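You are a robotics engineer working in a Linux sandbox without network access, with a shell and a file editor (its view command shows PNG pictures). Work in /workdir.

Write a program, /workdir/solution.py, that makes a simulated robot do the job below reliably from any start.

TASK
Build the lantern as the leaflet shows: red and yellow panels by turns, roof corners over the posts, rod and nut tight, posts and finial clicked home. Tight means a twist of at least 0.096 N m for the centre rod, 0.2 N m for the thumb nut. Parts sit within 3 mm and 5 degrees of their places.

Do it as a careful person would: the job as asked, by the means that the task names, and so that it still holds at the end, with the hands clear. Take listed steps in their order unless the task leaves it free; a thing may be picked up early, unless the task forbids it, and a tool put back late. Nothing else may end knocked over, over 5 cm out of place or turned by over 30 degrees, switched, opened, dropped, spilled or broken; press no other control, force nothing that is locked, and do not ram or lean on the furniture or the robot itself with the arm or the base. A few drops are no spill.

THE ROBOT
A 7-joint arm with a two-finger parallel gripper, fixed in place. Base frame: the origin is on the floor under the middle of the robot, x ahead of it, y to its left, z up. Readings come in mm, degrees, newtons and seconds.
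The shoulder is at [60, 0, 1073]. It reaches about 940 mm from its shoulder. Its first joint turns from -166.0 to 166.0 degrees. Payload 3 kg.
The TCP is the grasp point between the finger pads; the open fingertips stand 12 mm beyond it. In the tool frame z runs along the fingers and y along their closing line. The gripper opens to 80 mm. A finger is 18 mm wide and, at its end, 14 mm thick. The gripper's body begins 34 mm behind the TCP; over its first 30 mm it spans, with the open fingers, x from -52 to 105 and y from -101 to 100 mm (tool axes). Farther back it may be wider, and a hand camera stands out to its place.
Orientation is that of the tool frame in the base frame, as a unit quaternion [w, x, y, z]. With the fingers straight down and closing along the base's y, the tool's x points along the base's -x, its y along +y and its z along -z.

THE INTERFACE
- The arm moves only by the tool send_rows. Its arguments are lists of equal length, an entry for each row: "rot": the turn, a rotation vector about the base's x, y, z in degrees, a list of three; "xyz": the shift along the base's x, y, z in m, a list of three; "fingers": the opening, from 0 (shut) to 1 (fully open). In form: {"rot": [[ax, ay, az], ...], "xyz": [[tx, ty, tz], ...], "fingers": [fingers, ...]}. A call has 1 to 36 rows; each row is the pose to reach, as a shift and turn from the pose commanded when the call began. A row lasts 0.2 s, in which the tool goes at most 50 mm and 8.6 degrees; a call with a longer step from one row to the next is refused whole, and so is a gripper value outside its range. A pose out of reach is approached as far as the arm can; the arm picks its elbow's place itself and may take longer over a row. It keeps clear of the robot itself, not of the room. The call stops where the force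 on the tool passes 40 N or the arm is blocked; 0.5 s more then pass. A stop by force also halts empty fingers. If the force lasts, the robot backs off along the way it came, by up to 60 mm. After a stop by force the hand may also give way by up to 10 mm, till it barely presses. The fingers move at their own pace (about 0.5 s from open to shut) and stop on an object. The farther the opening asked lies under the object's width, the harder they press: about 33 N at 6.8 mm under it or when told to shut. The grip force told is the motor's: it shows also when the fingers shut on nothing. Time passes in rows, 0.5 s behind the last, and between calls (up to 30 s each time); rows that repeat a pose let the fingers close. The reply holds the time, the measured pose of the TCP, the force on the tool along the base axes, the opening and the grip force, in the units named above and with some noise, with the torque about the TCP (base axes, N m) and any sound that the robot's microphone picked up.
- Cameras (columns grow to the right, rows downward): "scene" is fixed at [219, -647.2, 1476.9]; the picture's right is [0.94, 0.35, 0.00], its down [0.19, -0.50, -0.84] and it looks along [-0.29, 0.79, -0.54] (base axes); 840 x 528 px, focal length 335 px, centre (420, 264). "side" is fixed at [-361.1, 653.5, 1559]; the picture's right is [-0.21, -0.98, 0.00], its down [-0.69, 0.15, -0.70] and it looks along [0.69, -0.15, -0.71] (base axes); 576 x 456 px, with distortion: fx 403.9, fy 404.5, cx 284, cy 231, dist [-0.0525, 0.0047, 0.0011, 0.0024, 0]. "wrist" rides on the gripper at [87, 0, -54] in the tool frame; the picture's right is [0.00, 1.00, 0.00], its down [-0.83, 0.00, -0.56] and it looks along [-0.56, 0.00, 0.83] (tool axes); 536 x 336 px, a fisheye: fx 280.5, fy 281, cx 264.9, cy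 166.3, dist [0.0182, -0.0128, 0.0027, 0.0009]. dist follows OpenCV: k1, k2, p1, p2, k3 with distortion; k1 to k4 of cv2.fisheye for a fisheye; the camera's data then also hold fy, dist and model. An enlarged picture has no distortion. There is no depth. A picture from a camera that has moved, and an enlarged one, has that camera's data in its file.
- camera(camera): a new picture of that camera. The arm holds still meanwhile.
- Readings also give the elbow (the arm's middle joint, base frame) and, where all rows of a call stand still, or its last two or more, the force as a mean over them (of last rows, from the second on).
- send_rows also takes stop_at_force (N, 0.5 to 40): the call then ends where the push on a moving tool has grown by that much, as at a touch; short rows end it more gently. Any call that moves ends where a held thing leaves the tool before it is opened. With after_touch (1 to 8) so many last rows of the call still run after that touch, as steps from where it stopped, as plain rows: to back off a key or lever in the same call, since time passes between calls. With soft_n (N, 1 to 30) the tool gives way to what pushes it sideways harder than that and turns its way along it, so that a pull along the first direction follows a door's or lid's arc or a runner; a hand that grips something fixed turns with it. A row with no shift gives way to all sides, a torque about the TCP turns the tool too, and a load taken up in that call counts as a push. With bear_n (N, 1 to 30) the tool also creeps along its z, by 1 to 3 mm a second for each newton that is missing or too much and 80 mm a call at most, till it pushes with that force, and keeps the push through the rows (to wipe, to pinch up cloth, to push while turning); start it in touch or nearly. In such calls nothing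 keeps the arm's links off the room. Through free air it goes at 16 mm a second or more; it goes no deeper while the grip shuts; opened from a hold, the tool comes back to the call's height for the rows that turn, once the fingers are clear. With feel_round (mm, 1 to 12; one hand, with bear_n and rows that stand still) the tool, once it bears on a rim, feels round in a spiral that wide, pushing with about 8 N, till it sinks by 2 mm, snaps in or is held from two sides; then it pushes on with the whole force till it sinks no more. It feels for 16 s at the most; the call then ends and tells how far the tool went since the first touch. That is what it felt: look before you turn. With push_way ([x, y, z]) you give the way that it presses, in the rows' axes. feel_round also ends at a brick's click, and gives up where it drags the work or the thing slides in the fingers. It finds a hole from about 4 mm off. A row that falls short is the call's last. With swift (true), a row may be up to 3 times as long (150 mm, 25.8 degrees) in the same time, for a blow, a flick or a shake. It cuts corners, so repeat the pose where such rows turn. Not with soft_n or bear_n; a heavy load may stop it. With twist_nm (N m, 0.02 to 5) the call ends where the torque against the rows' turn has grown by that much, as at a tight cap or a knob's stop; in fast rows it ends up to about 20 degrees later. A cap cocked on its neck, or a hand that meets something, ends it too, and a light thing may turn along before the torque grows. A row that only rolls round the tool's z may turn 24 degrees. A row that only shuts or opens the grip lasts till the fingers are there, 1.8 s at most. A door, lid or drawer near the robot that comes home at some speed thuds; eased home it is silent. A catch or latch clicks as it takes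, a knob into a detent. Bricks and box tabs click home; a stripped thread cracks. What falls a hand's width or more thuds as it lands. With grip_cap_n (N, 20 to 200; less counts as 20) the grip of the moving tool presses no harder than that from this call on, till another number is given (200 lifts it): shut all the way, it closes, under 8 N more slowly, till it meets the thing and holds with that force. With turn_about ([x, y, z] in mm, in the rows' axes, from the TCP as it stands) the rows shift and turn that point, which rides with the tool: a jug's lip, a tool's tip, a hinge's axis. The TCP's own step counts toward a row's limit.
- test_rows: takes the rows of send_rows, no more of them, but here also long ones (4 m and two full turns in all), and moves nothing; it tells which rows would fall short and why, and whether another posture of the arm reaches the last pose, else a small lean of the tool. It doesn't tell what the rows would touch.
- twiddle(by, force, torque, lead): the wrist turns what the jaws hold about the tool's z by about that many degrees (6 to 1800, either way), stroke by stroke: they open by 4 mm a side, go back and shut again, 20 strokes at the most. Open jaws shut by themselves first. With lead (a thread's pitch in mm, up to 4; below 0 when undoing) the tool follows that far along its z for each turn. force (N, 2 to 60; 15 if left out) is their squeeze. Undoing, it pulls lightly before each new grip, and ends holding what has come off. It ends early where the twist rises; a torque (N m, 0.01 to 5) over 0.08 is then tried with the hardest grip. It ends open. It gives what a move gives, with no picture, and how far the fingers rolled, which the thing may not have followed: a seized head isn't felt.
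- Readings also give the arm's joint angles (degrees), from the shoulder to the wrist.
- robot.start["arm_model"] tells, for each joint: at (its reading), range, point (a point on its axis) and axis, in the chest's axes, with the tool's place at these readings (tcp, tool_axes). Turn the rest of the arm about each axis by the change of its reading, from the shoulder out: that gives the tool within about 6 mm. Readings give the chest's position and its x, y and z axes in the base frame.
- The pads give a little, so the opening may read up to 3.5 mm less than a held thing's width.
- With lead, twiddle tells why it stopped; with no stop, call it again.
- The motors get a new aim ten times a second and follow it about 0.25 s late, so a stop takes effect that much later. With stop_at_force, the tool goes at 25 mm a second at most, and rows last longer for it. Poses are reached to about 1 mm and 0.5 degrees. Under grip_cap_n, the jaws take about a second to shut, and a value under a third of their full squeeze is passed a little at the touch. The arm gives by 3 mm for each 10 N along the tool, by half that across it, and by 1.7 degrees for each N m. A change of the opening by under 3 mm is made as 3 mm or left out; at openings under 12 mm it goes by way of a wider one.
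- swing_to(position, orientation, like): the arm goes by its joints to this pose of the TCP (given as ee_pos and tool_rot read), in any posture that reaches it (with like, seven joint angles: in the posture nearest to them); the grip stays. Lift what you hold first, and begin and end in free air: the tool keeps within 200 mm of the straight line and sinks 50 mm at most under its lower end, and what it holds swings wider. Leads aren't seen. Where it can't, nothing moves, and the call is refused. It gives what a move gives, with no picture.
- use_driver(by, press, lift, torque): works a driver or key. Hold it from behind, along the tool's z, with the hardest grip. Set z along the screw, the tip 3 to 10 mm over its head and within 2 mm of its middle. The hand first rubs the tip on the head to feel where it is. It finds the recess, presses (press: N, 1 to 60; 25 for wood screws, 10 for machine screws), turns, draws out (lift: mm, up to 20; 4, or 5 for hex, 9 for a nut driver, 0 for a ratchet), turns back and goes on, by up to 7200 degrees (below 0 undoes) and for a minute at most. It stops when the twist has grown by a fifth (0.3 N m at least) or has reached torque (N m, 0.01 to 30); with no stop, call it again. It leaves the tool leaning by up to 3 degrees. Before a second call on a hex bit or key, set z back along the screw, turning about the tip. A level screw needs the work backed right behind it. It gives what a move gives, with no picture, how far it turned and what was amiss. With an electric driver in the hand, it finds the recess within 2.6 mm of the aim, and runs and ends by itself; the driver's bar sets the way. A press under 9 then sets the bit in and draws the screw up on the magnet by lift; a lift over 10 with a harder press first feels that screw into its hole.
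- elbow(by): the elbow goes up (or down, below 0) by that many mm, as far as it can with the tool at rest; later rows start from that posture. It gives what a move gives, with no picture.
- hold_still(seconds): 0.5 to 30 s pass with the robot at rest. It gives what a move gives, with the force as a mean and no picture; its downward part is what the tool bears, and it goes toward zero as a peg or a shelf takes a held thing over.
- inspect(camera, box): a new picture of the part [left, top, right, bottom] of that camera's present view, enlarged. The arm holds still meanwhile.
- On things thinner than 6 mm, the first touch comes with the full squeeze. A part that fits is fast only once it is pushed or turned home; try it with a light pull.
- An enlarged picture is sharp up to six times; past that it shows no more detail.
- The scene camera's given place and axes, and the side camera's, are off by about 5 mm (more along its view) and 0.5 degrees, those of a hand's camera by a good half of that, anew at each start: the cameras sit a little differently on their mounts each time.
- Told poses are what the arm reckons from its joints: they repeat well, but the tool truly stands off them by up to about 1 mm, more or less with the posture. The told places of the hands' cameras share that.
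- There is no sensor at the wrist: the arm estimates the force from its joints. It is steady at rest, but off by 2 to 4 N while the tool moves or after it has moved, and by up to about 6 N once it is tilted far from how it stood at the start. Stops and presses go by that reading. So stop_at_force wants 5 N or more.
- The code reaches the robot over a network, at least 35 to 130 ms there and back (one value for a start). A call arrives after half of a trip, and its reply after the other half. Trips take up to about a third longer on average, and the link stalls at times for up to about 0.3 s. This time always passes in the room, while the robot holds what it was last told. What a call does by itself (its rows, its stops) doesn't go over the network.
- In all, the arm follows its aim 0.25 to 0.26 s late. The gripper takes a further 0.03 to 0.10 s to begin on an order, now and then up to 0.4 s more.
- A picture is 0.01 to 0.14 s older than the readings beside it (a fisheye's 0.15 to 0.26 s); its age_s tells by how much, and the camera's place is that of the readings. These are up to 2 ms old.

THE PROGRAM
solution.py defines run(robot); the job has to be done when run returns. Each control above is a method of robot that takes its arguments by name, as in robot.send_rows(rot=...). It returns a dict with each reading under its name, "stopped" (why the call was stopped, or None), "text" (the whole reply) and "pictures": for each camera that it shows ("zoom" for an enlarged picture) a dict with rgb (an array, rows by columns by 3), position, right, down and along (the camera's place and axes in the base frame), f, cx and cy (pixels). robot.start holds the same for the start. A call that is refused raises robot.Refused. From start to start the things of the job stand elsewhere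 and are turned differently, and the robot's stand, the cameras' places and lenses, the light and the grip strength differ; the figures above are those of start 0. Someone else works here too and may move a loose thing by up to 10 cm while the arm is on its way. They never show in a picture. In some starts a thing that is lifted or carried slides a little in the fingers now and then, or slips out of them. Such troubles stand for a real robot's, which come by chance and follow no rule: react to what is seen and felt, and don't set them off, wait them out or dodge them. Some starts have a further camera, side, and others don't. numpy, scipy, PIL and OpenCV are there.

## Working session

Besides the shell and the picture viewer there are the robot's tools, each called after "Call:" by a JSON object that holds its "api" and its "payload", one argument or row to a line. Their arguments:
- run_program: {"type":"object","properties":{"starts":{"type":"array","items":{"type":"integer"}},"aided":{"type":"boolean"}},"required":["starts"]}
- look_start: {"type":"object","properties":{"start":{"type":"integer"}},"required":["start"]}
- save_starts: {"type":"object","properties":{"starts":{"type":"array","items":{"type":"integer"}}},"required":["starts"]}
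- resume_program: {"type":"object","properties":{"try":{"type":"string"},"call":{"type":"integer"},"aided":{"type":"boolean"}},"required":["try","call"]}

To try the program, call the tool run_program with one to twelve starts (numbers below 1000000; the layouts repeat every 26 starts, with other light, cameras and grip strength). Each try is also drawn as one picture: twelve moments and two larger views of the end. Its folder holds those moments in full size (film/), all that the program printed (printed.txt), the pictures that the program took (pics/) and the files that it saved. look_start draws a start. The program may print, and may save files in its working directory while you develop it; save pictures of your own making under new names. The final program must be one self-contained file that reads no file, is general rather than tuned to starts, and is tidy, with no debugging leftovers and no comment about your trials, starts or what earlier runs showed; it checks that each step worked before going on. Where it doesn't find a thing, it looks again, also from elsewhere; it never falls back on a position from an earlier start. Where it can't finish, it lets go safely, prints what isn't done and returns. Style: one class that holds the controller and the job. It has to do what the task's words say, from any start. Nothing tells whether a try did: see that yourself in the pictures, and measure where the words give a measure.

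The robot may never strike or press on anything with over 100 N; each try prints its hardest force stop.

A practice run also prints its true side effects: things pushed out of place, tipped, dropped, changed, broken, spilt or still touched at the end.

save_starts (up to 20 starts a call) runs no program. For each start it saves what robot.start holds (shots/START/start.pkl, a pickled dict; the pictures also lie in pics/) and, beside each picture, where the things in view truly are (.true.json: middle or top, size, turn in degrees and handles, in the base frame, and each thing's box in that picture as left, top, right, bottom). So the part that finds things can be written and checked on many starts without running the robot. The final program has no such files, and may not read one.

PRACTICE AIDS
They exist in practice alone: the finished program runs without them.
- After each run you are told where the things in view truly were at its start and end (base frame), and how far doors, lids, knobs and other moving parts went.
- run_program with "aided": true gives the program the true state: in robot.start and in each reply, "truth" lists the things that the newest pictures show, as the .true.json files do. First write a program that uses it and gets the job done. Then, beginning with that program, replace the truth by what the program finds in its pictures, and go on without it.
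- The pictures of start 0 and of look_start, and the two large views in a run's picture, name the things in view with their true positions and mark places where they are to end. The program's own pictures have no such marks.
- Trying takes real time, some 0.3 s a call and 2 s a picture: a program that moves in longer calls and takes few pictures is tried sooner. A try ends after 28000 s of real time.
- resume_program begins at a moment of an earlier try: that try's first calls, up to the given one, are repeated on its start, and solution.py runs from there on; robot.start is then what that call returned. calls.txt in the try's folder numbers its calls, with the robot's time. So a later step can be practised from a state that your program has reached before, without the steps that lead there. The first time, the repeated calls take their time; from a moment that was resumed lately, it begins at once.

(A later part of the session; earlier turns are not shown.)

```bash
cd /workdir && cat src/f_steps.py
```

```text
    # ------------------------------------------------------------ fitting

    def line_up(self, goal):
        """Brings the held part's foot, in free air, to where it is with the tool at the goal."""
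        self.move(goal, 10)
        for _ in range(3):
            miss = ((goal - self.tool) @ self.hold)[:3, 3]
            if norm(miss[:2]) < 0.3 and abs(miss[2]) < 1:
                break
            self.move(pose(miss) @ self.aim)

    def lower(self, home, height, step=2.0, **options):
        """Aims straight down for a height above home. Gives the height that the tool reached."""
        self.move(raised(self.aim, home[2, 3] + height - self.aim[2, 3]), step, **options)
        return self.tool[2, 3] - home[2, 3]

    def rise(self, height):
        self.move(self.in_reach(raised(self.aim, height)), 15)

    def enter(self, home, gate, tries):
        """Lowers the held part past a gate; where it lands on a rim, tries close by. Gives home, moved
        to where the part went in."""
        across = unit(home[:3, 1] * (1, 1, 0))
        offsets = NEAR_TRIES[:tries, :2] * self.way.pitch @ [np.cross(UP, across), across]
        if self.lower(home, gate + 7, 5, stop_at_force=12) > gate + 9:
            raise RuntimeError(f"the {self.held.kind} met something")
        for offset in offsets:
            shifted = pose(offset) @ home
            self.line_up(raised(shifted, gate + 6.5))
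            if self.lower(shifted, gate - 2.7) < gate:
                return shifted
            self.lower(shifted, gate + 6.5, 10)
            self.check_grip()
        raise RuntimeError(f"the {self.held.kind} does not go in")

    def set_down(self, home):
        """Lowers the held part till its seat bears it."""
        height = self.lower(home, 4, 5, stop_at_force=12)
        if height < 7:
            height = self.lower(home, -4.5)
            self.lower(home, height, 10)
        if not -3 < height < 2.2:
            raise RuntimeError(f"the {self.held.kind} does not come to rest on its seat")

    def push_home(self, home):
        """Pushes the held part ever harder till it clicks, or as hard as the grip allows."""
        height = self.lower(home, 3, 4, stop_at_force=12)
        for depth in (6, 9, 12, 15):
            height = self.lower(home, -depth, 3)
            if self.clicked or self.reply["stopped"] or height < -2.5:
                break
        self.lower(home, height, 10)
        if height > 5:
            raise RuntimeError(f"the {self.held.kind} jams")

    def press_home(self, part):
        """Presses on the top of a part with a shut finger till it clicks."""
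        grasps = axial_grasps(2 * part.model.middle[2] + 10, (0, 8, -8, 16, -16), cost=0.3)
        options = [(extra + cost, spin(angle) @ grasp @ pose((0, 7, 0)))
                   for extra, grasp in grasps for cost, angle in self.stances(part, part.pose, grasp, 30, 14)]
        if not options:
            raise RuntimeError(f"the arm finds no way to press on the {part.kind}")
        start = raised(part.pose @ min(options, key=lambda option: option[0])[1], 7)
        self.grip(0)
        self.travel(raised(start, 25))
        self.move(start, stop_at_force=12)
        self.move(raised(start, -19), 1, stop_at_force=33)
        self.move(start)
        if not self.clicked:
            raise RuntimeError(f"the {part.kind} does not click")

    def start_thread(self, home):
        """Presses the held part lightly on its thread and gives it most of a turn."""
        if self.lower(home, THREAD_LENGTH + 3, 5, stop_at_force=12) > THREAD_LENGTH + 6:
            raise RuntimeError(f"the {self.held.kind} does not get down to its thread")
        height = self.lower(home, THREAD_LENGTH - 3.5)
        self.no_thread = height < THREAD_LENGTH - 2.7
        if self.no_thread:
            raise RuntimeError(f"the {self.held.kind} finds no thread")
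        axis = pose((self.aim @ self.hold)[:3, 3])
        turn = self.posture(self.aim)[2] + 100
        self.send([raised(axis @ spin(-angle) @ inv(axis) @ self.aim, -angle / 360 * THREAD_LEAD)
                   for angle in np.linspace(0, turn, int(turn / 8) + 2)[1:]])
        self.lower(home, height - turn / 360 * THREAD_LEAD, 10)

    def twiddle(self, part, by, torque):
        """Takes the part on its thread anew and turns it. Gives the turn, and whether the twist stopped it."""
        way = HANDLING[part.kind]
        top = moved(part.pose, way.grasps[0][1][:3, 3])
        grip, self.opening = hand_pose(top, bearing(top - self.shoulder) + 100), way.width + 10
        if norm(top - self.tool[:3, 3]) > 30:
            self.travel(raised(grip, 45))
        self.move(grip, 10)
        reply = self.read(self.robot.twiddle(by=by, force=30, torque=torque, lead=THREAD_LEAD))
        self.aim, self.opening = self.tool, self.width
        above_seat = part.pose[2, 3] - (self.base.pose @ part.seat)[2, 3]
        part.pose = raised(part.pose, -min(reply["fingers rolled"] / 360 * THREAD_LEAD, above_seat))
        return reply["fingers rolled"], "twist" in (reply["stopped"] or "")

    def tighten(self, part):
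        """Runs the part down its thread, then turns it till it twice stands a twist well over the least."""
        least, turned = HANDLING[part.kind].twist, 0
        while turned < 2 * 360 * THREAD_LENGTH / THREAD_LEAD:
            turn, stopped = self.twiddle(part, 1800, 0.07)
            turned += max(turn, 200)
            if stopped:
                break
        part.pose, stood = self.base.pose @ part.seat, 0
        for margin in (1.5, 1.5, 1.5, 1.3, 1.3, 1.15, 1.15):
            stood = stood + 1 if self.twiddle(part, 150, margin * least)[1] else 0
            if stood == 2:
                return
        raise RuntimeError(f"the {part.kind} does not get tight")

    def misplacement(self, part):
        """How far the part sits from its seat, by a picture from here; None where it doesn't show there."""
        part.pose = self.base.pose @ part.seat
        view = self.look_at(moved(part.pose, part.model.skin))
        lean = 1.2 if part.kind in PANELS else 0.4
        found = self.fit([view], part, part.pose, (0.7, 0.7, 1.5, lean, lean, 0 if part.model.spins is ROUND else 2))
        error = inv(part.pose) @ found.pose
        return (norm(error[:3, 3]), norm(turn_of(error))) if found.support > 0.42 else None

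    def confirm(self, part, tolerance=3):
        """Rises from a fitted part and looks whether it sits in its place, from other sides too if in doubt."""
        self.rise(50)
        for yaw in (None, -40, 60):
            if yaw:
                self.travel(self.above_things(self.viewpoint(moved(part.pose, part.model.middle), yaw, -20, 250)))
            error = self.misplacement(part)
            if error and error[0] < tolerance and error[1] < 4:
                return
        raise RuntimeError(f"the {part.kind} does not sit in its place")

    def roof_turn(self):
        """Measures how far the roof's corners are turned from the posts."""
        (roof,), _ = self.built(["roof"])
        for yaw in (-20, 60, 20):
            self.travel(self.above_things(self.viewpoint(roof.pose[:3, 3] - 50 * UP, yaw, 12, 360)))
            if self.measure_lantern(("base", "post"), 3):
                view = self.look_at(moved(roof.pose, roof.model.skin), 12)
                found = max((self.fit([view], roof, roof.pose @ spin(angle), (1, 1, 1, 0.3, 0.3, 2))
                             for angle in range(-25, 26, 5)), key=lambda found: found.support)
                if found.support > 0.6:
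                    return turn_of(inv(roof.pose) @ found.pose)[2]
        raise RuntimeError("the roof does not sit in its place")

    def square_roof(self):
        """Turns the loose roof by its boss till its corners are over the posts."""
        for _ in range(5):
            self.rise(50)
            error = self.roof_turn() - ROOF_ALLOWANCE
            if abs(error) < 1.5:
                return
            grip, self.opening = self.base.pose @ self.roof_grip, HANDLING["roof"].width + 14
            self.travel(raised(grip, 50))
            if not self.move(grip, stop_at_force=12):
                raise RuntimeError("the fingers met something at the roof")
            self.grip(0)
            self.move(turned(grip, self.base.pose[:3, 3], -error * UP))
            self.roof_grip = inv(self.base.pose) @ self.aim
            self.grip(HANDLING["roof"].width + 14)
        raise RuntimeError("the roof does not stay square")

    def install(self, seat):
        """Takes the held part to its seat, fits it and lets go."""
        part, way = self.held, self.way
        for attempt, yaw in enumerate((0, 35, -35)):
            try:
                seat = self.present(seat, yaw)
                home = self.home(seat)
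                for gate in way.gates:
                    home = self.enter(home, gate, 15 + 5 * attempt)
                (self.start_thread if way.twist else self.push_home if way.clicks else self.set_down)(home)
                break
            except RuntimeError as trouble:
                if not self.held or attempt == 2:
                    raise
                print(f"Trying again, as {trouble}.")
                self.draw_out(seat)
                self.unwind()
        self.held, part.seat = None, seat
        part.pose = raised(self.base.pose @ seat, THREAD_LENGTH - 1 if way.twist else 0)
        if part.kind == "roof":
            self.roof_grip = inv(self.base.pose) @ self.tool
        self.grip(way.width + 10)

    def draw_out(self, seat):
        """Lifts the held part out of the lantern."""
        height = self.home(seat)[2, 3] + self.way.hover - self.aim[2, 3]
        if height > 0 and apart(self.tool @ self.hold, self.base.pose) < 100:
            self.move(raised(self.aim, height), 10)

    # ------------------------------------------------------------ the whole job

    def back_off(self, seat):
        """Puts down what is still held, opens the fingers and rises. A part that has left its rack goes on the table."""
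        try:
            if self.held:
                self.draw_out(seat)
                out_of_rack = self.way.racked and (self.tool @ self.hold)[2, 3] > self.origin[2, 3] + 12
                self.put_down(self.table_seat() if out_of_rack else self.origin)
        except RuntimeError as trouble:
            print(f"Letting go here, as {trouble}.")
            if self.held:
                self.lower(pose(self.table * UP), 15, 3, stop_at_force=8)
                self.held.pose, self.held, self.opening = self.tool @ self.hold, None, self.way.width + 20
        self.grip(self.opening)
        self.rise(50)

    def table_seat(self):
        """A pose on the table at which the arm can stand the held part."""
        for spot in self.free_spots(self.held, [np.eye(4)]):
            for _, angle in self.seatings(self.held, self.way, spot, inv(self.hold), 3)[:5]:
                there = spot @ spin(angle) @ inv(self.hold)
                if self.can_pass([raised(there, 45), there]):
                    return spot @ spin(angle)
        raise RuntimeError(f"there is no room to put the {self.held.kind} down")

    def fetch(self, part, seat):
        """Takes a part for its seat. It is looked for anew unless it stands untouched in its rack."""
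        way = HANDLING[part.kind]
        if way.aside:
            self.watch_lantern(way)
        if self.no_thread and part.kind == "nut":
            self.no_thread = False
            self.turn_over(part)
        for _ in range(5):
            if self.troubles or not way.racked:
                self.locate(part)
            choice = self.plan(part, way, [self.base.pose @ seat])
            if choice:
                return self.pick(part, way, *choice[:2])
            if self.troubles:
                self.rescue(part)
            self.troubles = max(self.troubles, 1)
            self.unwind()
        raise RuntimeError(f"the {part.kind} does not stay upright")

    def fasten(self, part):
        """Makes a part that sits on its seat fast, and checks it."""
        way = HANDLING[part.kind]
        if part.kind in ("roof", "nut"):
            self.square_roof()
        if way.twist:
            self.tighten(part)
        if way.clicks and not self.clicked:
            self.confirm(part, 6)
            self.press_home(part)
        self.confirm(part)
        if part.kind == "nut" and abs(self.roof_turn()) > 4:
            self.twiddle(part, -150, 0.6)
            raise RuntimeError("the roof has turned with the nut")

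    def fill(self, kind, seat):
        """Gets a part of this kind into the seat."""
        if not self.loose(kind):
            self.survey([name for name in LEAST_SCORE if name.split()[0] in kind])
        part = min(self.loose(kind), key=lambda thing: apart(thing.pose, pose(self.shoulder)), default=None)
        if part is None:
            raise RuntimeError(f"no {kind} was found")
        for attempt in range(6):
            self.troubles = attempt
            try:
                self.unwind()
                if part.seat is None:
                    self.fetch(part, seat)
                    self.install(seat)
                return self.fasten(part)
            except (RuntimeError, self.robot.Refused) as trouble:
                print(f"Trying again, as {trouble}.")
                self.back_off(seat)
                if part.seat is not None and not self.misplacement(part):
                    part.seat = None
        raise RuntimeError(f"the {kind} could not be fitted")

    def build(self):
        for attempt in range(3):
            try:
                self.find_base()
                break
            except RuntimeError:
                if attempt == 2:
                    raise
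        self.survey(LEAST_SCORE)
        self.spots += [pose(roof.pose[:3, 3], (0, 0, self.ahead())) for roof in self.loose("roof")]
        for kind, seats in STEPS:
            for seat in sorted(seats, key=lambda seat: -apart(self.base.pose @ seat, pose(self.shoulder))):
                self.fill(kind, seat)
                self.to_do.remove(kind)
        self.rise(60)
```

```bash
cd /workdir && cat src/e_job.py
```

```text
    # ------------------------------------------------------------ picking and carrying

    def loose(self, kind):
        return [thing for thing in self.things if thing.kind == kind and thing.seat is None]

    def look_round(self, centre, radius, distance):
        """Views of a round piece of the table from three sides, taken one by one as they are wanted."""
        for yaw, lean in ((-30, -8), (50, -8), (10, 25)):
            yaw += self.dice.uniform(-30, 30) * (self.troubles > 1)
            self.travel(self.above_things(self.viewpoint(centre, yaw, lean, distance)))
            yield self.look_at(centre + radius * np.vstack([np.eye(3), -np.eye(3)]))

    def best_match(self, part, views, places):
        """The best match for a loose part over the places: on a tray, on the table, or however it may have fallen."""
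        rests = [raised(rest, -drop) for rest in self.rests(part.kind) for drop in (0, TRAY_HEIGHT)]
        resting = self.search(part.kind, views, rests, places, (3, 3, 1, 1, 1, 6), part)
        leaflet = [s for thing in self.things if thing.kind == "leaflet" for s in placed(thing.pose, thing.model.solids)]
        cloud = colour_cloud(self.colour_maps(part.kind, views, part), places + self.table * UP)
        cloud = cloud[(distances(cloud, self.solids(part)) > 0) & (distances(cloud, leaflet) > 20)][:2500]
        fallen = self.search(part.kind, views, attitudes(part.model, HANDLING[part.kind].topples), cloud, (3, 3, 3, 4, 4, 4), part)
        return fallen if fallen.score > resting.score + 0.04 else resting

    def settle(self, part, views, start):
        """The best fit of a part. Most likely it stands or lies level, but it may also be tilted
        otherwise than it seemed, lie farther along, or lie the other way round."""
        middle, axes = moved(start, part.model.middle), np.vstack([start[:3, :3].T, -start[:3, :3].T])
        upmost, across = axes[axes[:, 2].argmax()], unit(np.cross(UP, start[:3, 2]))
        level = turned(start, middle, np.degrees(np.cross(upmost, UP)) * (upmost[2] > 0.996))
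        fits = [(0.06, self.fit(views, part, level, (1.5, 1.5, 1, 0.3, 0.3, 2), about=pose(middle)))]
        starts = [start]
        if tilt_of(start) > 10:
            starts += [turned(start, middle, angle * across) for angle in (-24, -12, 12, 24, 180)]
        if self.troubles:
            starts += [one @ pose(share * part.model.middle) for one in starts[::5] for share in (-0.3, -0.15, 0.15, 0.3)]
        fits += [(0, self.fit(views, part, one, (2, 2, 3, 3, 3, 3), about=pose(middle))) for one in starts]
        for _ in range(20 if self.troubles else 0):
            best = max(fits, key=lambda entry: entry[0] + entry[1].support)[1].pose
            hop = pose(self.dice.normal(0, 4, 3)) @ turned(best, middle, self.dice.normal(0, 9, 3))
            fits.append((0, self.fit(views, part, hop, (2, 2, 3, 3, 3, 3), about=pose(middle))))
        return max(fits, key=lambda entry: entry[0] + entry[1].support)[1]

    def measure_loose(self, part, where):
        """Looks closely for a loose part at about this pose and measures it. False where it isn't there."""
        centre, lean = moved(where, part.model.middle), 1.5 * HANDLING[part.kind].racked
        looks = self.look_round(centre, part.model.radius + (25 if self.troubles else 12), 250)
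        views = [next(looks), next(looks)]
        found = self.search(part.kind, views, self.rests(part.kind), grid(12, 3) + centre * (1, 1, 0), (3, 3, 1, lean, lean, 6), part)
        if self.troubles or found.score < 0.45:
            views += looks
            found = self.best_match(part, views, grid(24, 3) + centre * (1, 1, 0))
        if found.score < 0.25:
            return False
        found = self.settle(part, views, found.pose)
        if found.support < 0.55:
            return False
        part.pose = found.pose
        if HANDLING[part.kind].topples == 90 and tilt_of(part.pose) > 90:
            part.pose = end_over_end(part)
        return True

    def locate(self, part):
        """Finds a loose part anew: where it was, or else ever farther round."""
        if self.measure_loose(part, part.pose):
            return
        centre, refuted = moved(part.pose, part.model.middle), []
        for reach, distance in ((130, 330), (330, 430), (900, None)):
            if distance:
                views = list(self.look_round(centre, reach + part.model.radius, distance))
            else:
                views = [self.table_view(side, -5) for side in (42, 21, 0, -19, -38)]
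            places = self.table_places(views, centre, reach)
            for _ in range(2):
                found = self.best_match(part, views, places[distances(places, refuted) > 0])
                if found.score < 0.2:
                    break
                if self.measure_loose(part, found.pose):
                    return
                refuted.append(drum(25, -1, 1, moved(found.pose, part.model.middle) * (1, 1, 0)))
        raise RuntimeError(f"the {part.kind} was not found")

    def seatings(self, part, way, where, grasp, slack):
        """The ways to turn the part, where it is to go, that leave the hand room, as (cost, spin)."""
        return self.stances(part, where, grasp, way.hover, way.width + 8, 140 if way.twist else 20, slack)

    def plan(self, part, way, goals):
        """A spin and a grasp of the part that suit both where it is and one of the goals, and that goal."""
        for slack in (0, 2):
            options = []
            for cost, grasp in way.grasps:
                picks = self.stances(part, part.pose, grasp, way.lift, way.width + way.spare, slack=slack)[:4]
                cost += self.dice.uniform(0, 3 * max(self.troubles - 1, 0))
                for goal in goals if picks else []:
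                    options += [(cost + a + b, grasp, pick, goal @ spin(put))
                                for b, put in self.seatings(part, way, goal, grasp, slack)[:8] for a, pick in picks]
            for _, grasp, pick, goal in sorted(options, key=lambda option: option[0])[:50]:
                there, home = part.pose @ spin(pick) @ grasp, goal @ grasp
                if self.can_pass([raised(there, way.lift), there, raised(there, way.lift), raised(home, way.hover), raised(home, -5)]):
                    return spin(pick), grasp, goal
        return None

    def pick(self, part, way, turn, grasp):
        """Takes the part and lifts it; the hand comes and goes as steeply as the fingers' faces allow."""
        self.way, self.opening = way, way.width + way.spare
        closing = (part.pose @ turn @ grasp)[:3, 1]
        up = unit(UP - closing[2] * closing)
        self.travel(self.in_reach(pose(50 * up) @ part.pose @ turn @ grasp))
        view = self.look_at(moved(part.pose, part.model.skin))
        lean = 0.6 if way.racked else 0.1
        found = self.fit([view], part, part.pose, (2, 2, 0.3, lean, lean, 1.5))
        if found.support < 0.45:
            raise RuntimeError(f"the {part.kind} is not where it was")
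        part.pose = self.origin = found.pose @ turn
        there = part.pose @ grasp
        self.move(pose(30 * up) @ there)
        if self.move(there, stop_at_force=12) and way.dip:
            self.move(raised(there, -way.dip), 0.7, stop_at_force=7)
        if self.tool[2, 3] > there[2, 3] + 3:
            self.move(pose(30 * up) @ there)
            raise RuntimeError(f"the fingers met something at the {part.kind}")
        self.grip(0)
        self.held, self.hold, self.clicked = part, inv(self.tool) @ part.pose, False
        self.hold[1, 3] -= moved(self.hold, grasp[:3, 3])[1]
        self.check_grip()
        if not self.move(pose(way.lift * up) @ there, 15, stop_at_force=20):
            raise RuntimeError(f"the {part.kind} is stuck")
        self.check_grip()

    def check_grip(self):
        width = self.way.width
        if self.width < 1.5:
            self.lose()
        if not max(width - 4, width / 2) < self.width < width + 2.5:
            raise RuntimeError(f"the {self.held.kind} is badly held")

    def measure_hold(self):
        """Measures how the held part sits in the fingers, where it may have slid or turned."""
        self.check_grip()
        part, held, tall = self.held, self.tool @ self.hold, self.held.model.middle[2] > 60
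        views = [self.look_at(moved(held, part.model.skin), 12)]
        if tall:
            views.append(self.look_at(held[None, :3, 3]))
        turns = [(0, angle, 0) for angle in (0, -5, 5, -10, 10, -16, 16, -23, 23)]
        turns += [(0, 0, angle) for angle in (-9, 9, -18, 18) if part.kind == "roof"]
        spread = (1.5, 0.4, 3, 0.3, 2, 4 if part.kind == "roof" else 0.3)

        def merit(found):
            change = inv(self.tool) @ found.pose @ inv(self.hold)
            shift = change[:3, 3] @ self.hold[:3, :3]
            return found.support - 0.006 * (norm(turn_of(change)) + norm(shift * (1, 1, 0.6)))

        fits = []
        for slide in (0, 7, 14, 21) if tall else (0, 4, 8):
            starts = [self.tool @ pose(turn=turn) @ self.hold @ pose(-slide * UP) for turn in turns]
            fits += [self.fit(views, part, start, spread, about=self.tool) for start in starts]
            best = max(fits, key=merit)
            if merit(best) > 0.92:
                break
        if best.support < 0.5:
            raise RuntimeError(f"the {part.kind} has shifted in the fingers")
        part.pose, self.hold = best.pose, inv(self.tool) @ best.pose

    def free_spots(self, part, rests):
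        """The poses in which the part could rest on the bare table before the base."""
        goals = [spot @ rest for spot in self.spots for rest in rests]
        return [goal for goal in goals if self.clearance(moved(goal, part.model.skin), self.solids(part), -np.inf) > 18]

    def put_down(self, where):
        """Lowers the held part by feel till it stands at about this pose, lets go and draws back."""
        there = where @ inv(self.hold)
        if apart(there, self.tool) > 1.5 or norm(turn_of(there @ inv(self.tool))) > 1:
            self.travel(raised(there, 45))
        self.move(raised(there, -8), 2, stop_at_force=8)
        self.check_grip()
        self.held.pose, self.held = where, None
        self.grip(self.way.width + 12)
        self.move(self.aim @ pose(-45 * UP), 15)

    def handy_spots(self, part, regrasp):
        """The poses on the table that are best for what is to follow the regrasp."""
        goals, way = self.free_spots(part, regrasp.rests), regrasp.then
        if way is None:
            return goals
        costs = [min((cost + extra for extra, grasp in way.grasps[::3]
                      for cost, _ in self.stances(part, goal, grasp, way.lift, way.width + way.spare)), default=np.inf)
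                 for goal in goals]
        return [goals[k] for k in np.argsort(costs)[:6] if costs[k] < np.inf]

    def reposition(self, part, regrasp, goals):
        """Takes the part and puts it down in one of the poses. False where the arm finds no way."""
        choice = self.plan(part, regrasp.way, goals)
        if choice is None:
            return False
        turn, grasp, goal = choice
        self.pick(part, regrasp.way, turn, grasp)
        if part.kind in PANELS and tilt_of(goal) < 5:
            self.travel(raised(goal @ inv(self.hold), 45))
            self.measure_hold()
        self.put_down(goal)
        return True

    def rescue(self, part):
        """Brings a part that has fallen over a step nearer to standing upright in the clear."""
        ends = [part.pose, end_over_end(part)] if HANDLING[part.kind].topples == 90 else [part.pose]
        for regrasp in RESCUES.get(part.kind, []):
            goals = self.handy_spots(part, regrasp)
            for part.pose in ends:
                if self.reposition(part, regrasp, goals):
                    return
        self.nudge(part)

    def pushes(self, part):
        """The ways to push a part along the ground toward free room, as (cost, the tool's pose, its shift)."""
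        points, solids, middle = moved(part.pose, part.model.skin), self.solids(part), moved(part.pose, part.model.middle)
        tip = SimpleNamespace(model=SimpleNamespace(spins=range(0, 360, 30), skin=np.zeros((1, 3))))
        for angle, length in product(bearing(part.pose[:3, 2]) + np.arange(0, 360, 45), (80, 40)):
            track = pose((*middle[:2], points[:, 2].min()), (0, 0, angle))
            rooms = [self.clearance(points + share * length * heading(angle), solids, -np.inf) for share in (0.3, 0.6, 1)]
            end = moved(inv(self.spots[0]) @ track, (length, 0, 0))
            if min(rooms) < -2 or end[0] < -20:
                continue
            merit = rooms[-1] / 3 - norm(end) / 25 + self.dice.uniform(0, 3)
            along, across, _ = moved(inv(track), points).T
            for side, (extra, grasp) in product((0, -7, 7), PUSHERS):
                start = track @ pose((along[np.abs(across - side) < 16].min() - 22, side, 0))
                for cost, turn in self.stances(tip, start, grasp, 50, 0):
                    yield cost + extra + abs(side) / 7 - merit, start @ spin(turn) @ grasp, (length + 10) * heading(angle)

    def nudge(self, part):
        """Pushes a part that can't be taken where it lies, with the fingers shut."""
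        solids = self.solids(part)
        for _, start, shift in sorted(self.pushes(part), key=lambda push: push[0]):
            end = pose(shift) @ start
            if (all(self.clearance(moved(tool, hand_skin(0)), solids, -np.inf) > 1.5 for tool in self.path(start, end, 8))
                    and self.can_pass([raised(start, 50), start, end, raised(end, 50)])):
                self.grip(0)
                self.travel(raised(start, 50))
                if self.move(start, stop_at_force=8):
                    self.move(end, stop_at_force=14)
                    self.move(pose(-4 * unit(shift)) @ self.aim)
                    part.pose = pose((self.aim - start)[:3, 3]) @ part.pose
                return self.rise(50)
        raise RuntimeError(f"the arm finds no way to take the {part.kind}")

    def turn_over(self, part):
        """Stands the nut, which lies upside down, on its rim and lays it down on its other face."""
        self.locate(part)
        part.pose = end_over_end(part)
        if self.reposition(part, FACE_TO_RIM, self.handy_spots(part, FACE_TO_RIM)):
            top = part.pose[:3, 2]
            self.locate(part)
            if part.pose[:3, 2] @ top < 0:
                part.pose = end_over_end(part)
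            self.reposition(part, RIM_TO_FACE, self.handy_spots(part, RIM_TO_FACE))

    def built(self, kinds):
        """The fitted parts of these kinds, and their model as one."""
        parts = [thing for thing in self.things if thing.kind in kinds and thing.seat is not None]
        return parts, combined([(part.model, part.seat) for part in parts])

    def measure_lantern(self, guides, spread, reach=0, least_shift=0):
        """Follows the base, and what is built on it, where it has slid. False where the guides don't show."""
        parts, model = self.built(guides)
        view = self.look_at(moved(self.base.pose, model.edges[:, :3]), 2 * spread + reach)
        whole = SimpleNamespace(kind="lantern", model=model)
        found = max((self.fit([view], whole, pose(shift) @ self.base.pose, (spread, spread, 0.5, 0, 0, 0.7 * spread), parts)
                     for shift in grid(reach, 30)), key=lambda found: found.support * ramp(found.seen, 0, 0.2))
        if found.support < 0.5:
            return False
        if norm(moved(found.pose - self.base.pose, 50 * np.eye(3)), axis=1).max() >= least_shift:
            change = found.pose @ inv(self.base.pose)
            for thing in self.things:
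                if thing.seat is not None:
                    thing.pose = change @ thing.pose
        return True

    def watch_lantern(self, way, yaw=0):
        """Looks at the lantern from high up, and finds it again if it has been moved. A big part is held
        aside meanwhile; as that view is a poor one, only a clear shift counts."""
        height = np.median(self.built(way.guides)[1].edges[:, 2])
        aside = way.aside if self.held else 0
        for _ in range(3):
            lookout = self.viewpoint(moved(self.base.pose, height * UP), yaw, -15, 480 - 1.1 * height)
            side = np.sign((self.tool - lookout)[:3, 3] @ lookout[:3, 1]) or 1
            self.travel(self.in_reach(lookout @ pose((0, side * aside, 0))))
            if self.measure_lantern(way.guides, 3, least_shift=4.5 if aside else 0):
                return
            if not self.measure_lantern(way.guides, 12, reach=120):
                break
        raise RuntimeError("the lantern was not found")

    def present(self, seat, yaw):
        """Brings the held part over its seat, measuring both. Gives the seat, turned to suit the arm."""
        part, way = self.held, self.way
        self.watch_lantern(way, yaw)
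        self.measure_hold()
        seats = (seat @ spin(angle) for _, angle in self.seatings(part, way, self.base.pose @ seat, inv(self.hold), 3))
        seat = next((seat for seat in seats if self.can_pass([raised(self.home(seat), height) for height in (way.hover, -5)])), None)
        if seat is None:
            raise RuntimeError(f"the arm finds no way to fit the {part.kind}")
        self.travel(raised(self.home(seat), way.hover))
        self.check_grip()
        if not way.aside:
            self.measure_lantern(way.guides, 1)
            if part.model.spins is ROUND:
                self.measure_hold()
            self.move(raised(self.home(seat), way.hover), 10, stop_at_force=12)
        return seat

    def home(self, seat):
        """The tool's pose with the held part on the seat."""
        return self.base.pose @ seat @ inv(self.hold)
```

```bash
cd /workdir && cat src/d_class.py
```

```text
# ---------------------------------------------------------------- the robot and the job

FULL_STRETCH = 715.0
LEAST_RADIUS = 300.0
# What is looked for on the table, with the match that counts as a find. The hand keeps clear of the leaflet's stand.
LEAST_SCORE = {"leaflet": 0.45, "roof": 0.45, "frame": 0.45, "post row": 0.4, "panel row": 0.35,
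               "rod": 0.4, "lamp": 0.45, "nut": 0.5, "finial": 0.5}


class LanternBuilder:
    """Drives the arm and builds the lantern. A step that goes wrong raises RuntimeError."""

    def __init__(self, robot):
        self.robot = robot
        self.shoulder = np.add(robot.start["chest position"], robot.start["arm_model"]["point"][1])
        self.mount = np.eye(4)
        self.cast = np.zeros(2)
        self.table = None
        self.base = None
        self.spots = []
        self.things = []
        self.racks = []
        self.held = None
        self.hold = None
        self.way = None
        self.origin = None
        self.roof_grip = None
        self.clicked = False
        self.no_thread = False
        self.troubles = 0
        self.dice = np.random.default_rng(0)
        self.to_do = [kind for kind, seats in STEPS for _ in seats]
        self.read(robot.start)
        self.aim = self.tool
        self.opening = 80.0
        self.wide_view = self.view_of(robot.start["pictures"]["wrist"])

    # ------------------------------------------------------------ moving

    def read(self, reply):
        w, x, y, z = reply["tool_rot"]
        self.tool = pose(reply["ee_pos"], Rotation.from_quat([x, y, z, w]).as_rotvec(degrees=True))
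        self.width, self.joints = reply["gripper_width"], reply["joint angles"]
        self.clicked = self.clicked or any(sound in (reply.get("heard") or "") for sound in ("snap", "click"))
        self.reply = reply
        return reply

    def rows(self, poses):
        return dict(rot=[turn_of(goal @ inv(self.aim)).tolist() for goal in poses],
                    xyz=[((goal - self.aim)[:3, 3] / 1000).tolist() for goal in poses],
                    fingers=[float(np.clip(self.opening / 80, 0, 1))] * len(poses))

    def send(self, poses, **options):
        """Sends the tool through the poses. False where it was stopped or fell short."""
        for first in range(0, len(poses), 21):
            chunk = poses[first:first + 21]
            reply = self.read(self.robot.send_rows(**self.rows(chunk), **options))
            if reply["stopped"] or "short" in reply["text"]:
                self.aim = self.tool
                if self.held and "left the tool" in reply["text"]:
                    self.lose()
                return False
            self.aim = chunk[-1]
        return True

    def lose(self):
        """Notes that the held part has gone from the fingers; it is taken to be right below them."""
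        part, self.held, where = self.held, None, self.tool @ self.hold
        part.pose = raised(where, self.table + TRAY_HEIGHT - moved(where, part.model.skin)[:, 2].min())
        self.opening = self.way.width + 10
        raise RuntimeError(f"the {part.kind} slipped out of the fingers")

    def posture(self, tool):
        """The tool's turn about the vertical from straight ahead of the arm, and its lean."""
        relative = spin(-bearing(tool[:3, 3] - self.shoulder)) @ tool @ inv(hand_pose((0, 0, 0)))
        *_, z, w = Rotation.from_matrix(relative[:3, :3]).as_quat()
        yaw = (2 * np.degrees(np.arctan2(z, w)) + 135) % 360 - 135
        return np.array([*turn_of(relative @ spin(-yaw))[:2], yaw])

    def path(self, start, goal, step=40.0, turn_step=7.0):
        """Poses along a straight line, turning the way that keeps the last joint in its range."""
        first, last = self.posture(start), self.posture(goal)
        way = (goal - start)[:3, 3]
        line_points = start[:3, 3] - self.shoulder + np.linspace(0, 1, 11)[:, None] * way
        sweep = 10 * np.abs(np.diff(bearing(line_points.T))).max()
        count = int(max(norm(way) / step, (norm(last - first) + sweep) / turn_step)) + 1
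        poses = []
        for share in np.arange(1, count + 1) / count:
            at, (*lean, yaw) = start[:3, 3] + share * way, first + share * (last - first)
            poses.append(pose(at, (0, 0, bearing(at - self.shoulder))) @ pose(turn=(*lean, 0)) @ hand_pose((0, 0, 0), yaw))
        return poses

    def move(self, goal, step=40.0, **options):
        return self.send(self.path(self.aim, goal, step) + [goal], **options)

    def grip(self, opening):
        self.opening = opening
        self.send([self.aim] * 4)

    def unwind(self):
        """Over many moves the shoulder's joints wind up against each other; this swings them back, high up."""
        if abs(self.joints[2]) > (45 if self.troubles else 70):
            azimuth = bearing(self.tool[:3, 3] - self.shoulder)
            goal = self.high_pose(azimuth)
            with suppress(RuntimeError):
                self.travel(goal)
            x, y, z, w = Rotation.from_matrix(goal[:3, :3]).as_quat()
            self.read(self.robot.swing_to(position=goal[:3, 3].tolist(), orientation=[w, x, y, z],
                                          like=[azimuth, -15, 0, 120, 0, 75, 0]))
            self.aim = self.tool

    def stretch(self, tool):
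        """How far the wrist is from the shoulder."""
        arm = (tool[:3, 3] - self.shoulder) @ tool[:3, :3]
        return np.hypot(arm[2] - 207, norm(arm[:2]) - 88)

    def cramped(self, tool):
        """Whether the wrist is too near the robot's own column."""
        return norm((moved(tool, -207 * UP) - self.shoulder)[:2]) < LEAST_RADIUS

    def in_reach(self, tool):
        """The pose, drawn toward the robot or away from it as far as the arm needs."""
        outward = 3 * heading(bearing(tool[:3, 3] - self.shoulder))
        while self.stretch(tool) > FULL_STRETCH and norm(tool[:2, 3] - self.shoulder[:2]) > 400:
            tool = pose(-outward) @ tool
        while self.cramped(tool):
            tool = pose(outward) @ tool
        return tool

    def can_pass(self, waypoints):
        """Whether the arm's joints can follow the waypoints from where it is."""
        poses = [step for start, goal in zip([self.aim, *waypoints], waypoints)
                 for step in self.path(start, goal, 400, 60)]
        return "would fall short" not in self.robot.test_rows(**self.rows(poses[:36]))

    # ------------------------------------------------------------ keeping clear

    def solids(self, *without):
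        """The racks and all things but those named and the one held."""
        things = [thing for thing in self.things if not any(thing is other for other in (*without, self.held))]
        return self.racks + [solid for thing in things for solid in placed(thing.pose, thing.model.solids)]

    @staticmethod
    def clearance(points, solids, ground):
        """How far the points keep from the solids and from the ground, up to 30 mm."""
        low, high = points.min(0) - 30, points.max(0) + 30
        least = min(30.0, low[2] + 30 - ground)
        for solid in solids:
            middle, extent = solid[0][:3, 3], np.abs(solid[0][:3, :3]) @ solid[1]
            if (middle + extent > low).all() and (middle - extent < high).all():
                near = points[(np.abs(points - middle) < extent + 30).all(1)]
                least = min(least, distances(near, [solid]).min(initial=30))
        return least

    def above_things(self, tool):
        """The pose, raised as far as the empty hand needs to be well clear."""
        while self.clearance(moved(tool, hand_skin(80)), self.solids(), self.table) < 25:
            tool = self.in_reach(raised(tool, 15))
        return tool

    def route(self, goal):
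        """Waypoints to the goal through free air: straight, or else over the things, as low as may be."""
        load = hand_skin(max(self.opening, self.width))
        if self.held:
            load = np.vstack([load, moved(self.hold, self.held.model.skin)])
        solids, ground = self.solids(), self.table + TRAY_HEIGHT

        def room(tool):
            return self.clearance(moved(tool, load), solids, ground)

        def clear(start, end, margin):
            return all(room(tool) >= margin for tool in self.path(start, end, 12))

        start = self.aim
        if clear(start, goal, 18):
            return [goal]
        for margin in (8, 2, -2):
            for height in np.arange(max(start[2, 3], goal[2, 3]), self.table + 520, 20):
                up, over = (self.in_reach(raised(end, height - end[2, 3])) for end in (start, goal))
                if (min(room(up), room(over)) >= 18 and clear(start, up, min(margin, room(start) - 1))
                        and clear(over, goal, min(margin, room(goal) - 1)) and clear(up, over, 18)):
                    return [up, over, goal]
        raise RuntimeError("there is no clear way")

    def travel(self, goal):
        """Goes to the goal through free air. A held part goes down among other things by feel."""
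        waypoints = self.route(goal) if self.table else [goal]
        if self.held and len(waypoints) > 1 and waypoints[-2][2, 3] > goal[2, 3] + 5:
            self.pass_through(waypoints[:-1])
            if not self.move(goal, 10, stop_at_force=12):
                raise RuntimeError(f"the {self.held.kind} met something")
        else:
            self.pass_through(waypoints)

    def pass_through(self, waypoints):
        goal = waypoints[-1]
        poses = [step for start, end in zip([self.aim, *waypoints], waypoints) for step in [*self.path(start, end), end]]
        if not self.send(poses + [goal]):
            raise RuntimeError("the arm did not get through")
        if norm((self.tool - goal)[:3, 3]) > 1.5 or norm(turn_of(self.tool @ inv(goal))) > 1:
            self.aim = self.tool
            self.move(goal)

    def stances(self, part, where, grasp, rise, opening, best_yaw=20, slack=0):
        """The usable tool poses for a grasp of the part at a pose, as (cost, spin), best first."""
        solids, options = self.solids(part), []
        ground = min(moved(where, part.model.skin)[:, 2].min(), self.table + TRAY_HEIGHT)
        for angle in part.model.spins:
            tool = where @ spin(angle) @ grasp
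            lean_side, lean_out, yaw = self.posture(tool)
            stretch = max(self.stretch(tool), self.stretch(raised(tool, rise))) - slack
            lean = np.hypot(lean_side, lean_out) - slack
            if stretch > FULL_STRETCH or lean > 80 or not -105 < yaw < 195 or (self.cramped(tool) and not slack):
                continue
            hand = moved(tool, hand_skin(opening))
            room = self.clearance(hand, solids, -np.inf) + slack
            for height in (25, 50, 80, 120):
                if self.troubles and room > 1.5:
                    room = min(room, self.clearance(hand + height * UP, solids, -np.inf) + slack)
            arm_room = self.clearance(moved(tool, ARM_SKIN), [], ground) + slack
            if room > 1.5 and arm_room > 8 and moved(tool, skin(fingers(opening), 30))[:, 2].min() + slack > ground:
                cost = 40 / min(room, 15) + 40 / arm_room + 3 * ramp(stretch, 685, FULL_STRETCH) + abs(yaw - best_yaw) / 100
                options.append((cost, angle))
        return sorted(options)

    # ------------------------------------------------------------ looking

    def view_of(self, picture):
        axes = Rotation.from_matrix(np.stack([picture["right"], picture["down"], picture["along"]], 1))
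        self.tool[:3, :3] = axes.as_matrix() @ LENS[:3, :3].T
        image = cv2.GaussianBlur(picture["rgb"].astype(np.float32), (0, 0), 0.8)
        return SimpleNamespace(
            tool=self.tool, camera=self.tool @ LENS @ self.mount, cast=self.cast, image=image, edges=edge_field(image),
            focal=np.array([picture["f"], picture.get("fy", picture["f"])]),
            centre=np.array([picture["cx"], picture["cy"]]) - 0.5,
            fisheye=picture["dist"] if picture.get("model") == "fisheye" else None,
            hand=placed(self.tool, fingers(self.width) + PALM[:1]))

    def look(self):
        return self.view_of(self.robot.camera(camera="wrist")["pictures"]["wrist"])

    def look_at(self, points, margin=8.0):
        """An enlarged picture of the points, with a margin in mm."""
        wide = SimpleNamespace(**{**vars(self.wide_view), "camera": self.tool @ LENS @ self.mount})
        size = np.array(wide.image.shape[1::-1])
        pixels = np.clip(project(wide, points), 0, size)
        scale = wide.focal[0] / norm(points.mean(0) - wide.camera[:3, 3])
        span = int(max(np.ptp(pixels, axis=0).max() + 2 * margin * scale, 95 * scale, 60))
        if span > size.min():
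            return self.look()
        corner = np.clip((pixels.min(0) + pixels.max(0) - span) / 2, 0, size - span).astype(int)
        reply = self.robot.inspect(camera="wrist", box=[*corner.tolist(), *(corner + span).tolist()])
        return self.view_of(reply["pictures"]["zoom"])

    def viewpoint(self, target, yaw, lean, distance):
        """The pose from which the camera has the target in the middle; yaw is from straight ahead."""
        tool = hand_pose(target, bearing(target - self.shoulder) + yaw, lean)
        return self.in_reach(tool @ pose(-moved(LENS, (0, -0.07 * distance, distance))))

    def fit(self, views, thing, start, spread, parts=(), **options):
        """The pose near the start, in the views, of a thing or of a whole made of these parts."""
        others = self.solids(thing, *parts)
        if self.held and self.held is not thing:
            others += placed(self.tool @ self.hold, self.held.model.solids)
        return fit_outline(views, thing.model, start, spread, others=others, **options)

    def colour_maps(self, kind, views, without):
        """Where the views show the colour of a kind of thing, other than on things that are known."""
        colour = SHAPES[kind].colour
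        alike = [thing for thing in self.things if thing is not without and thing.model.colour in colour
                 and (self.troubles or thing.kind != "leaflet")]
        return likeness(views, colour, [s for thing in alike for s in placed(thing.pose, thing.model.solids)])

    def search(self, kind, views, rests, places, spread, without=None):
        """The best match for a kind of thing in the views, resting in one of the ways at one of the places."""
        model, maps = SHAPES[kind], self.colour_maps(kind, views, without)
        best = SimpleNamespace(kind=kind, model=model, pose=None, seat=None, score=0.0)
        for start in colour_places(maps, model, rests, places, 12):
            others = self.solids(without) + (placed(start, model.rack) if without is None else [])
            found = fit_outline(views, model, start, spread, pose(moved(start, model.middle)), others)
            inside, around = (colour_share(maps, moved(found.pose, p)) for p in (model.inside, model.around))
            score = found.support * (inside - 0.5 * around) * ramp(found.seen, 0.1, 0.35)
            if score > best.score:
                best.pose, best.score = found.pose, score
        return best

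    def high_pose(self, azimuth, radius=400.0, lean=5.0):
        height = self.table + 430 if self.table else self.shoulder[2] + 100
        return hand_pose(self.shoulder * (1, 1, 0) + radius * heading(azimuth) + height * UP, azimuth, lean)

    def overview(self, *where):
        self.travel(self.high_pose(*where))
        return self.look()

    def floor_plan(self, step):
        """A grid of all places that the arm could get at."""
        places = grid(950, step)
        return places[norm(places, axis=1) > 330] + self.shoulder * (1, 1, 0)

    def table_places(self, views, centre, reach):
        """The places within reach of a point that the views show on the table top."""
        places = self.floor_plan(4)
        places = places[norm(places[:, :2] - centre[:2], axis=1) < reach]
        circle = 40 * heading(np.arange(0, 360, 45)) + self.table * UP
        return places[colour_share(likeness(views, "warm"), places[:, None] + circle) > 0.35]

    def bare_places(self, views):
        """The places on the table top that no known thing covers."""
        places = self.table_places(views, self.base.pose[:3, 3], 640)
        things = [solid for thing in self.things for solid in placed(thing.pose, thing.model.solids)]
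        return places[distances(places + (self.table + 12) * UP, things) > 0]

    def find_base(self):
        """Sweeps round from where the hand is till the base shows, and measures it."""
        self.things = []
        here = np.clip(np.round(bearing(self.tool[:3, 3] - self.shoulder) / 30) * 30, 0, 60)
        rests = [pose(height * UP, (0, 0, angle)) for angle in range(0, 60, 12)
                 for height in self.shoulder[2] - np.arange(220, 450, 16)]
        views = [self.overview(here)]
        for azimuth in sorted({30, 60, 0, 90, -30, -60} - {here}, key=lambda a: abs(a - (here + 35) / 2)):
            views.append(self.overview(azimuth))
            base = self.search("base", views, rests, self.floor_plan(10), (8, 8, 8, 0, 0, 5))
            if base.score > 0.45:
                self.base, self.table, base.seat = base, base.pose[2, 3], np.eye(4)
                self.things.append(base)
                return self.calibrate()
        raise RuntimeError("the base was not found")

    def calibrate(self):
        """Looks at the base from all sides to learn how the camera sits on the hand."""
        views, top, mount = [], moved(self.base.pose, BASE_HEIGHT * UP), self.mount
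        for yaw, lean in ((-90, 0), (0, -25), (0, 0), (0, 20), (90, 0), (180, 0)):
            self.travel(self.viewpoint(top, yaw, lean, 250 + 2 * max(lean, 0)))
            views.append(self.look_at(moved(self.base.pose, self.base.model.edges[:, :3])))
        for spread, slack, heights in (((5, 5, 5, 0, 0, 2), (2.5, 2.5, 2.5, 0.4, 0.4, 0.4), (0, -7, 7, -14, 14)),
                                       ((2, 2, 2, 0, 0, 1), (1, 1, 1, 0.3, 0.3, 0.3), (0,))):
            found = max((self.fit(views, self.base, raised(self.base.pose, height), spread, mount_spread=slack)
                         for height in heights), key=lambda found: found.support)
            self.base.pose, mount = found.pose, mount @ found.mount
            for view in views:
                view.camera = view.camera @ found.mount
        if found.support < 0.78:
            raise RuntimeError("the base could not be measured")
        self.table, self.mount = self.base.pose[2, 3], mount
        self.spots = [pose(self.base.pose[:3, 3], (0, 0, self.ahead())) @ pose((-150, y, 0)) for y in (0, -45, 45, -90, 90)]

    def ahead(self):
        return bearing(self.base.pose[:3, 3] - self.shoulder)

    def table_view(self, side, lean=5.0):
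        """A wide view of the table, from so many degrees beside the base."""
        distance = apart(self.base.pose, pose(self.shoulder))
        return self.overview(self.ahead() + side, distance - (180 - abs(side) if lean > 0 else 100), lean)

    def survey(self, kinds):
        """Finds the things of these kinds, with further views where one doesn't show."""
        views = [self.table_view(side) for side in (33, 0, -27)]
        if len(self.things) == 1:
            wood = project(views[1], moved(self.base.pose, self.base.model.inside * 0.5 + 20 * UP))
            self.cast[:] = np.clip(np.median(sample(tint(views[1].image), wood[None])[0], 0) - (0.45, 0.24), -0.12, 0.12)
        further = [15, -15, 48, -42]
        for kind in kinds:
            spread = (15, 15, 2, 0, 0, 4) if kind == "leaflet" else (5, 5, 1, 0, 0, 2 if "row" in kind else 6)
            thing = self.search(kind, views, self.rests(kind), self.bare_places(views), spread)
            while thing.score < LEAST_SCORE[kind] and further:
                views.append(self.table_view(further.pop(0), -5))
                thing = self.search(kind, views, self.rests(kind), self.bare_places(views), spread)
            if thing.score >= LEAST_SCORE[kind]:
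                self.racks += placed(thing.pose, thing.model.rack)
                self.things += self.unracked(thing, views) if "row" in kind else [thing]

    def rests(self, kind):
        """The ways in which a kind of thing is laid out."""
        tray = (self.table + TRAY_HEIGHT) * UP
        if kind == "leaflet":
            return [pose((self.table + 2) * UP, (0, 0, self.ahead() + a)) @ pose(turn=(0, -60, 0)) for a in range(-40, 41, 8)]
        if kind == "finial":
            lying = [pose(height * UP, (0, tilt, 0)) @ pose(-SHAPES[kind].middle) for tilt, height in ((83, 11), (60, 8.3))]
            return [pose(tray)] + [pose(tray, (0, 0, angle)) @ rest for angle in range(0, 360, 30) for rest in lying]
        spins = SHAPES[kind].spins
        angles = self.ahead() + np.arange(-30, 31, 3) if "row" in kind else [0] if spins is ROUND else range(0, spins[1], 6)
        return [pose(tray + (6.5 if kind == "frame" else 0) * UP, (0, 0, angle)) for angle in angles]

    def unracked(self, row, views):
        """The six parts of a row."""
        parts = []
        for place in ROW:
            kind, where = "post", row.pose @ pose(place)
            if row.kind == "panel row":
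                top = moved(where, [(x, 0, z) for x in range(-20, 21, 8) for z in (120, 125, 130)])
                kind = max(("red", "yellow"), key=lambda colour: colour_share(likeness(views, colour), top)) + " panel"
            parts.append(SimpleNamespace(kind=kind, model=SHAPES[kind], pose=where, seat=None))
        return parts
```

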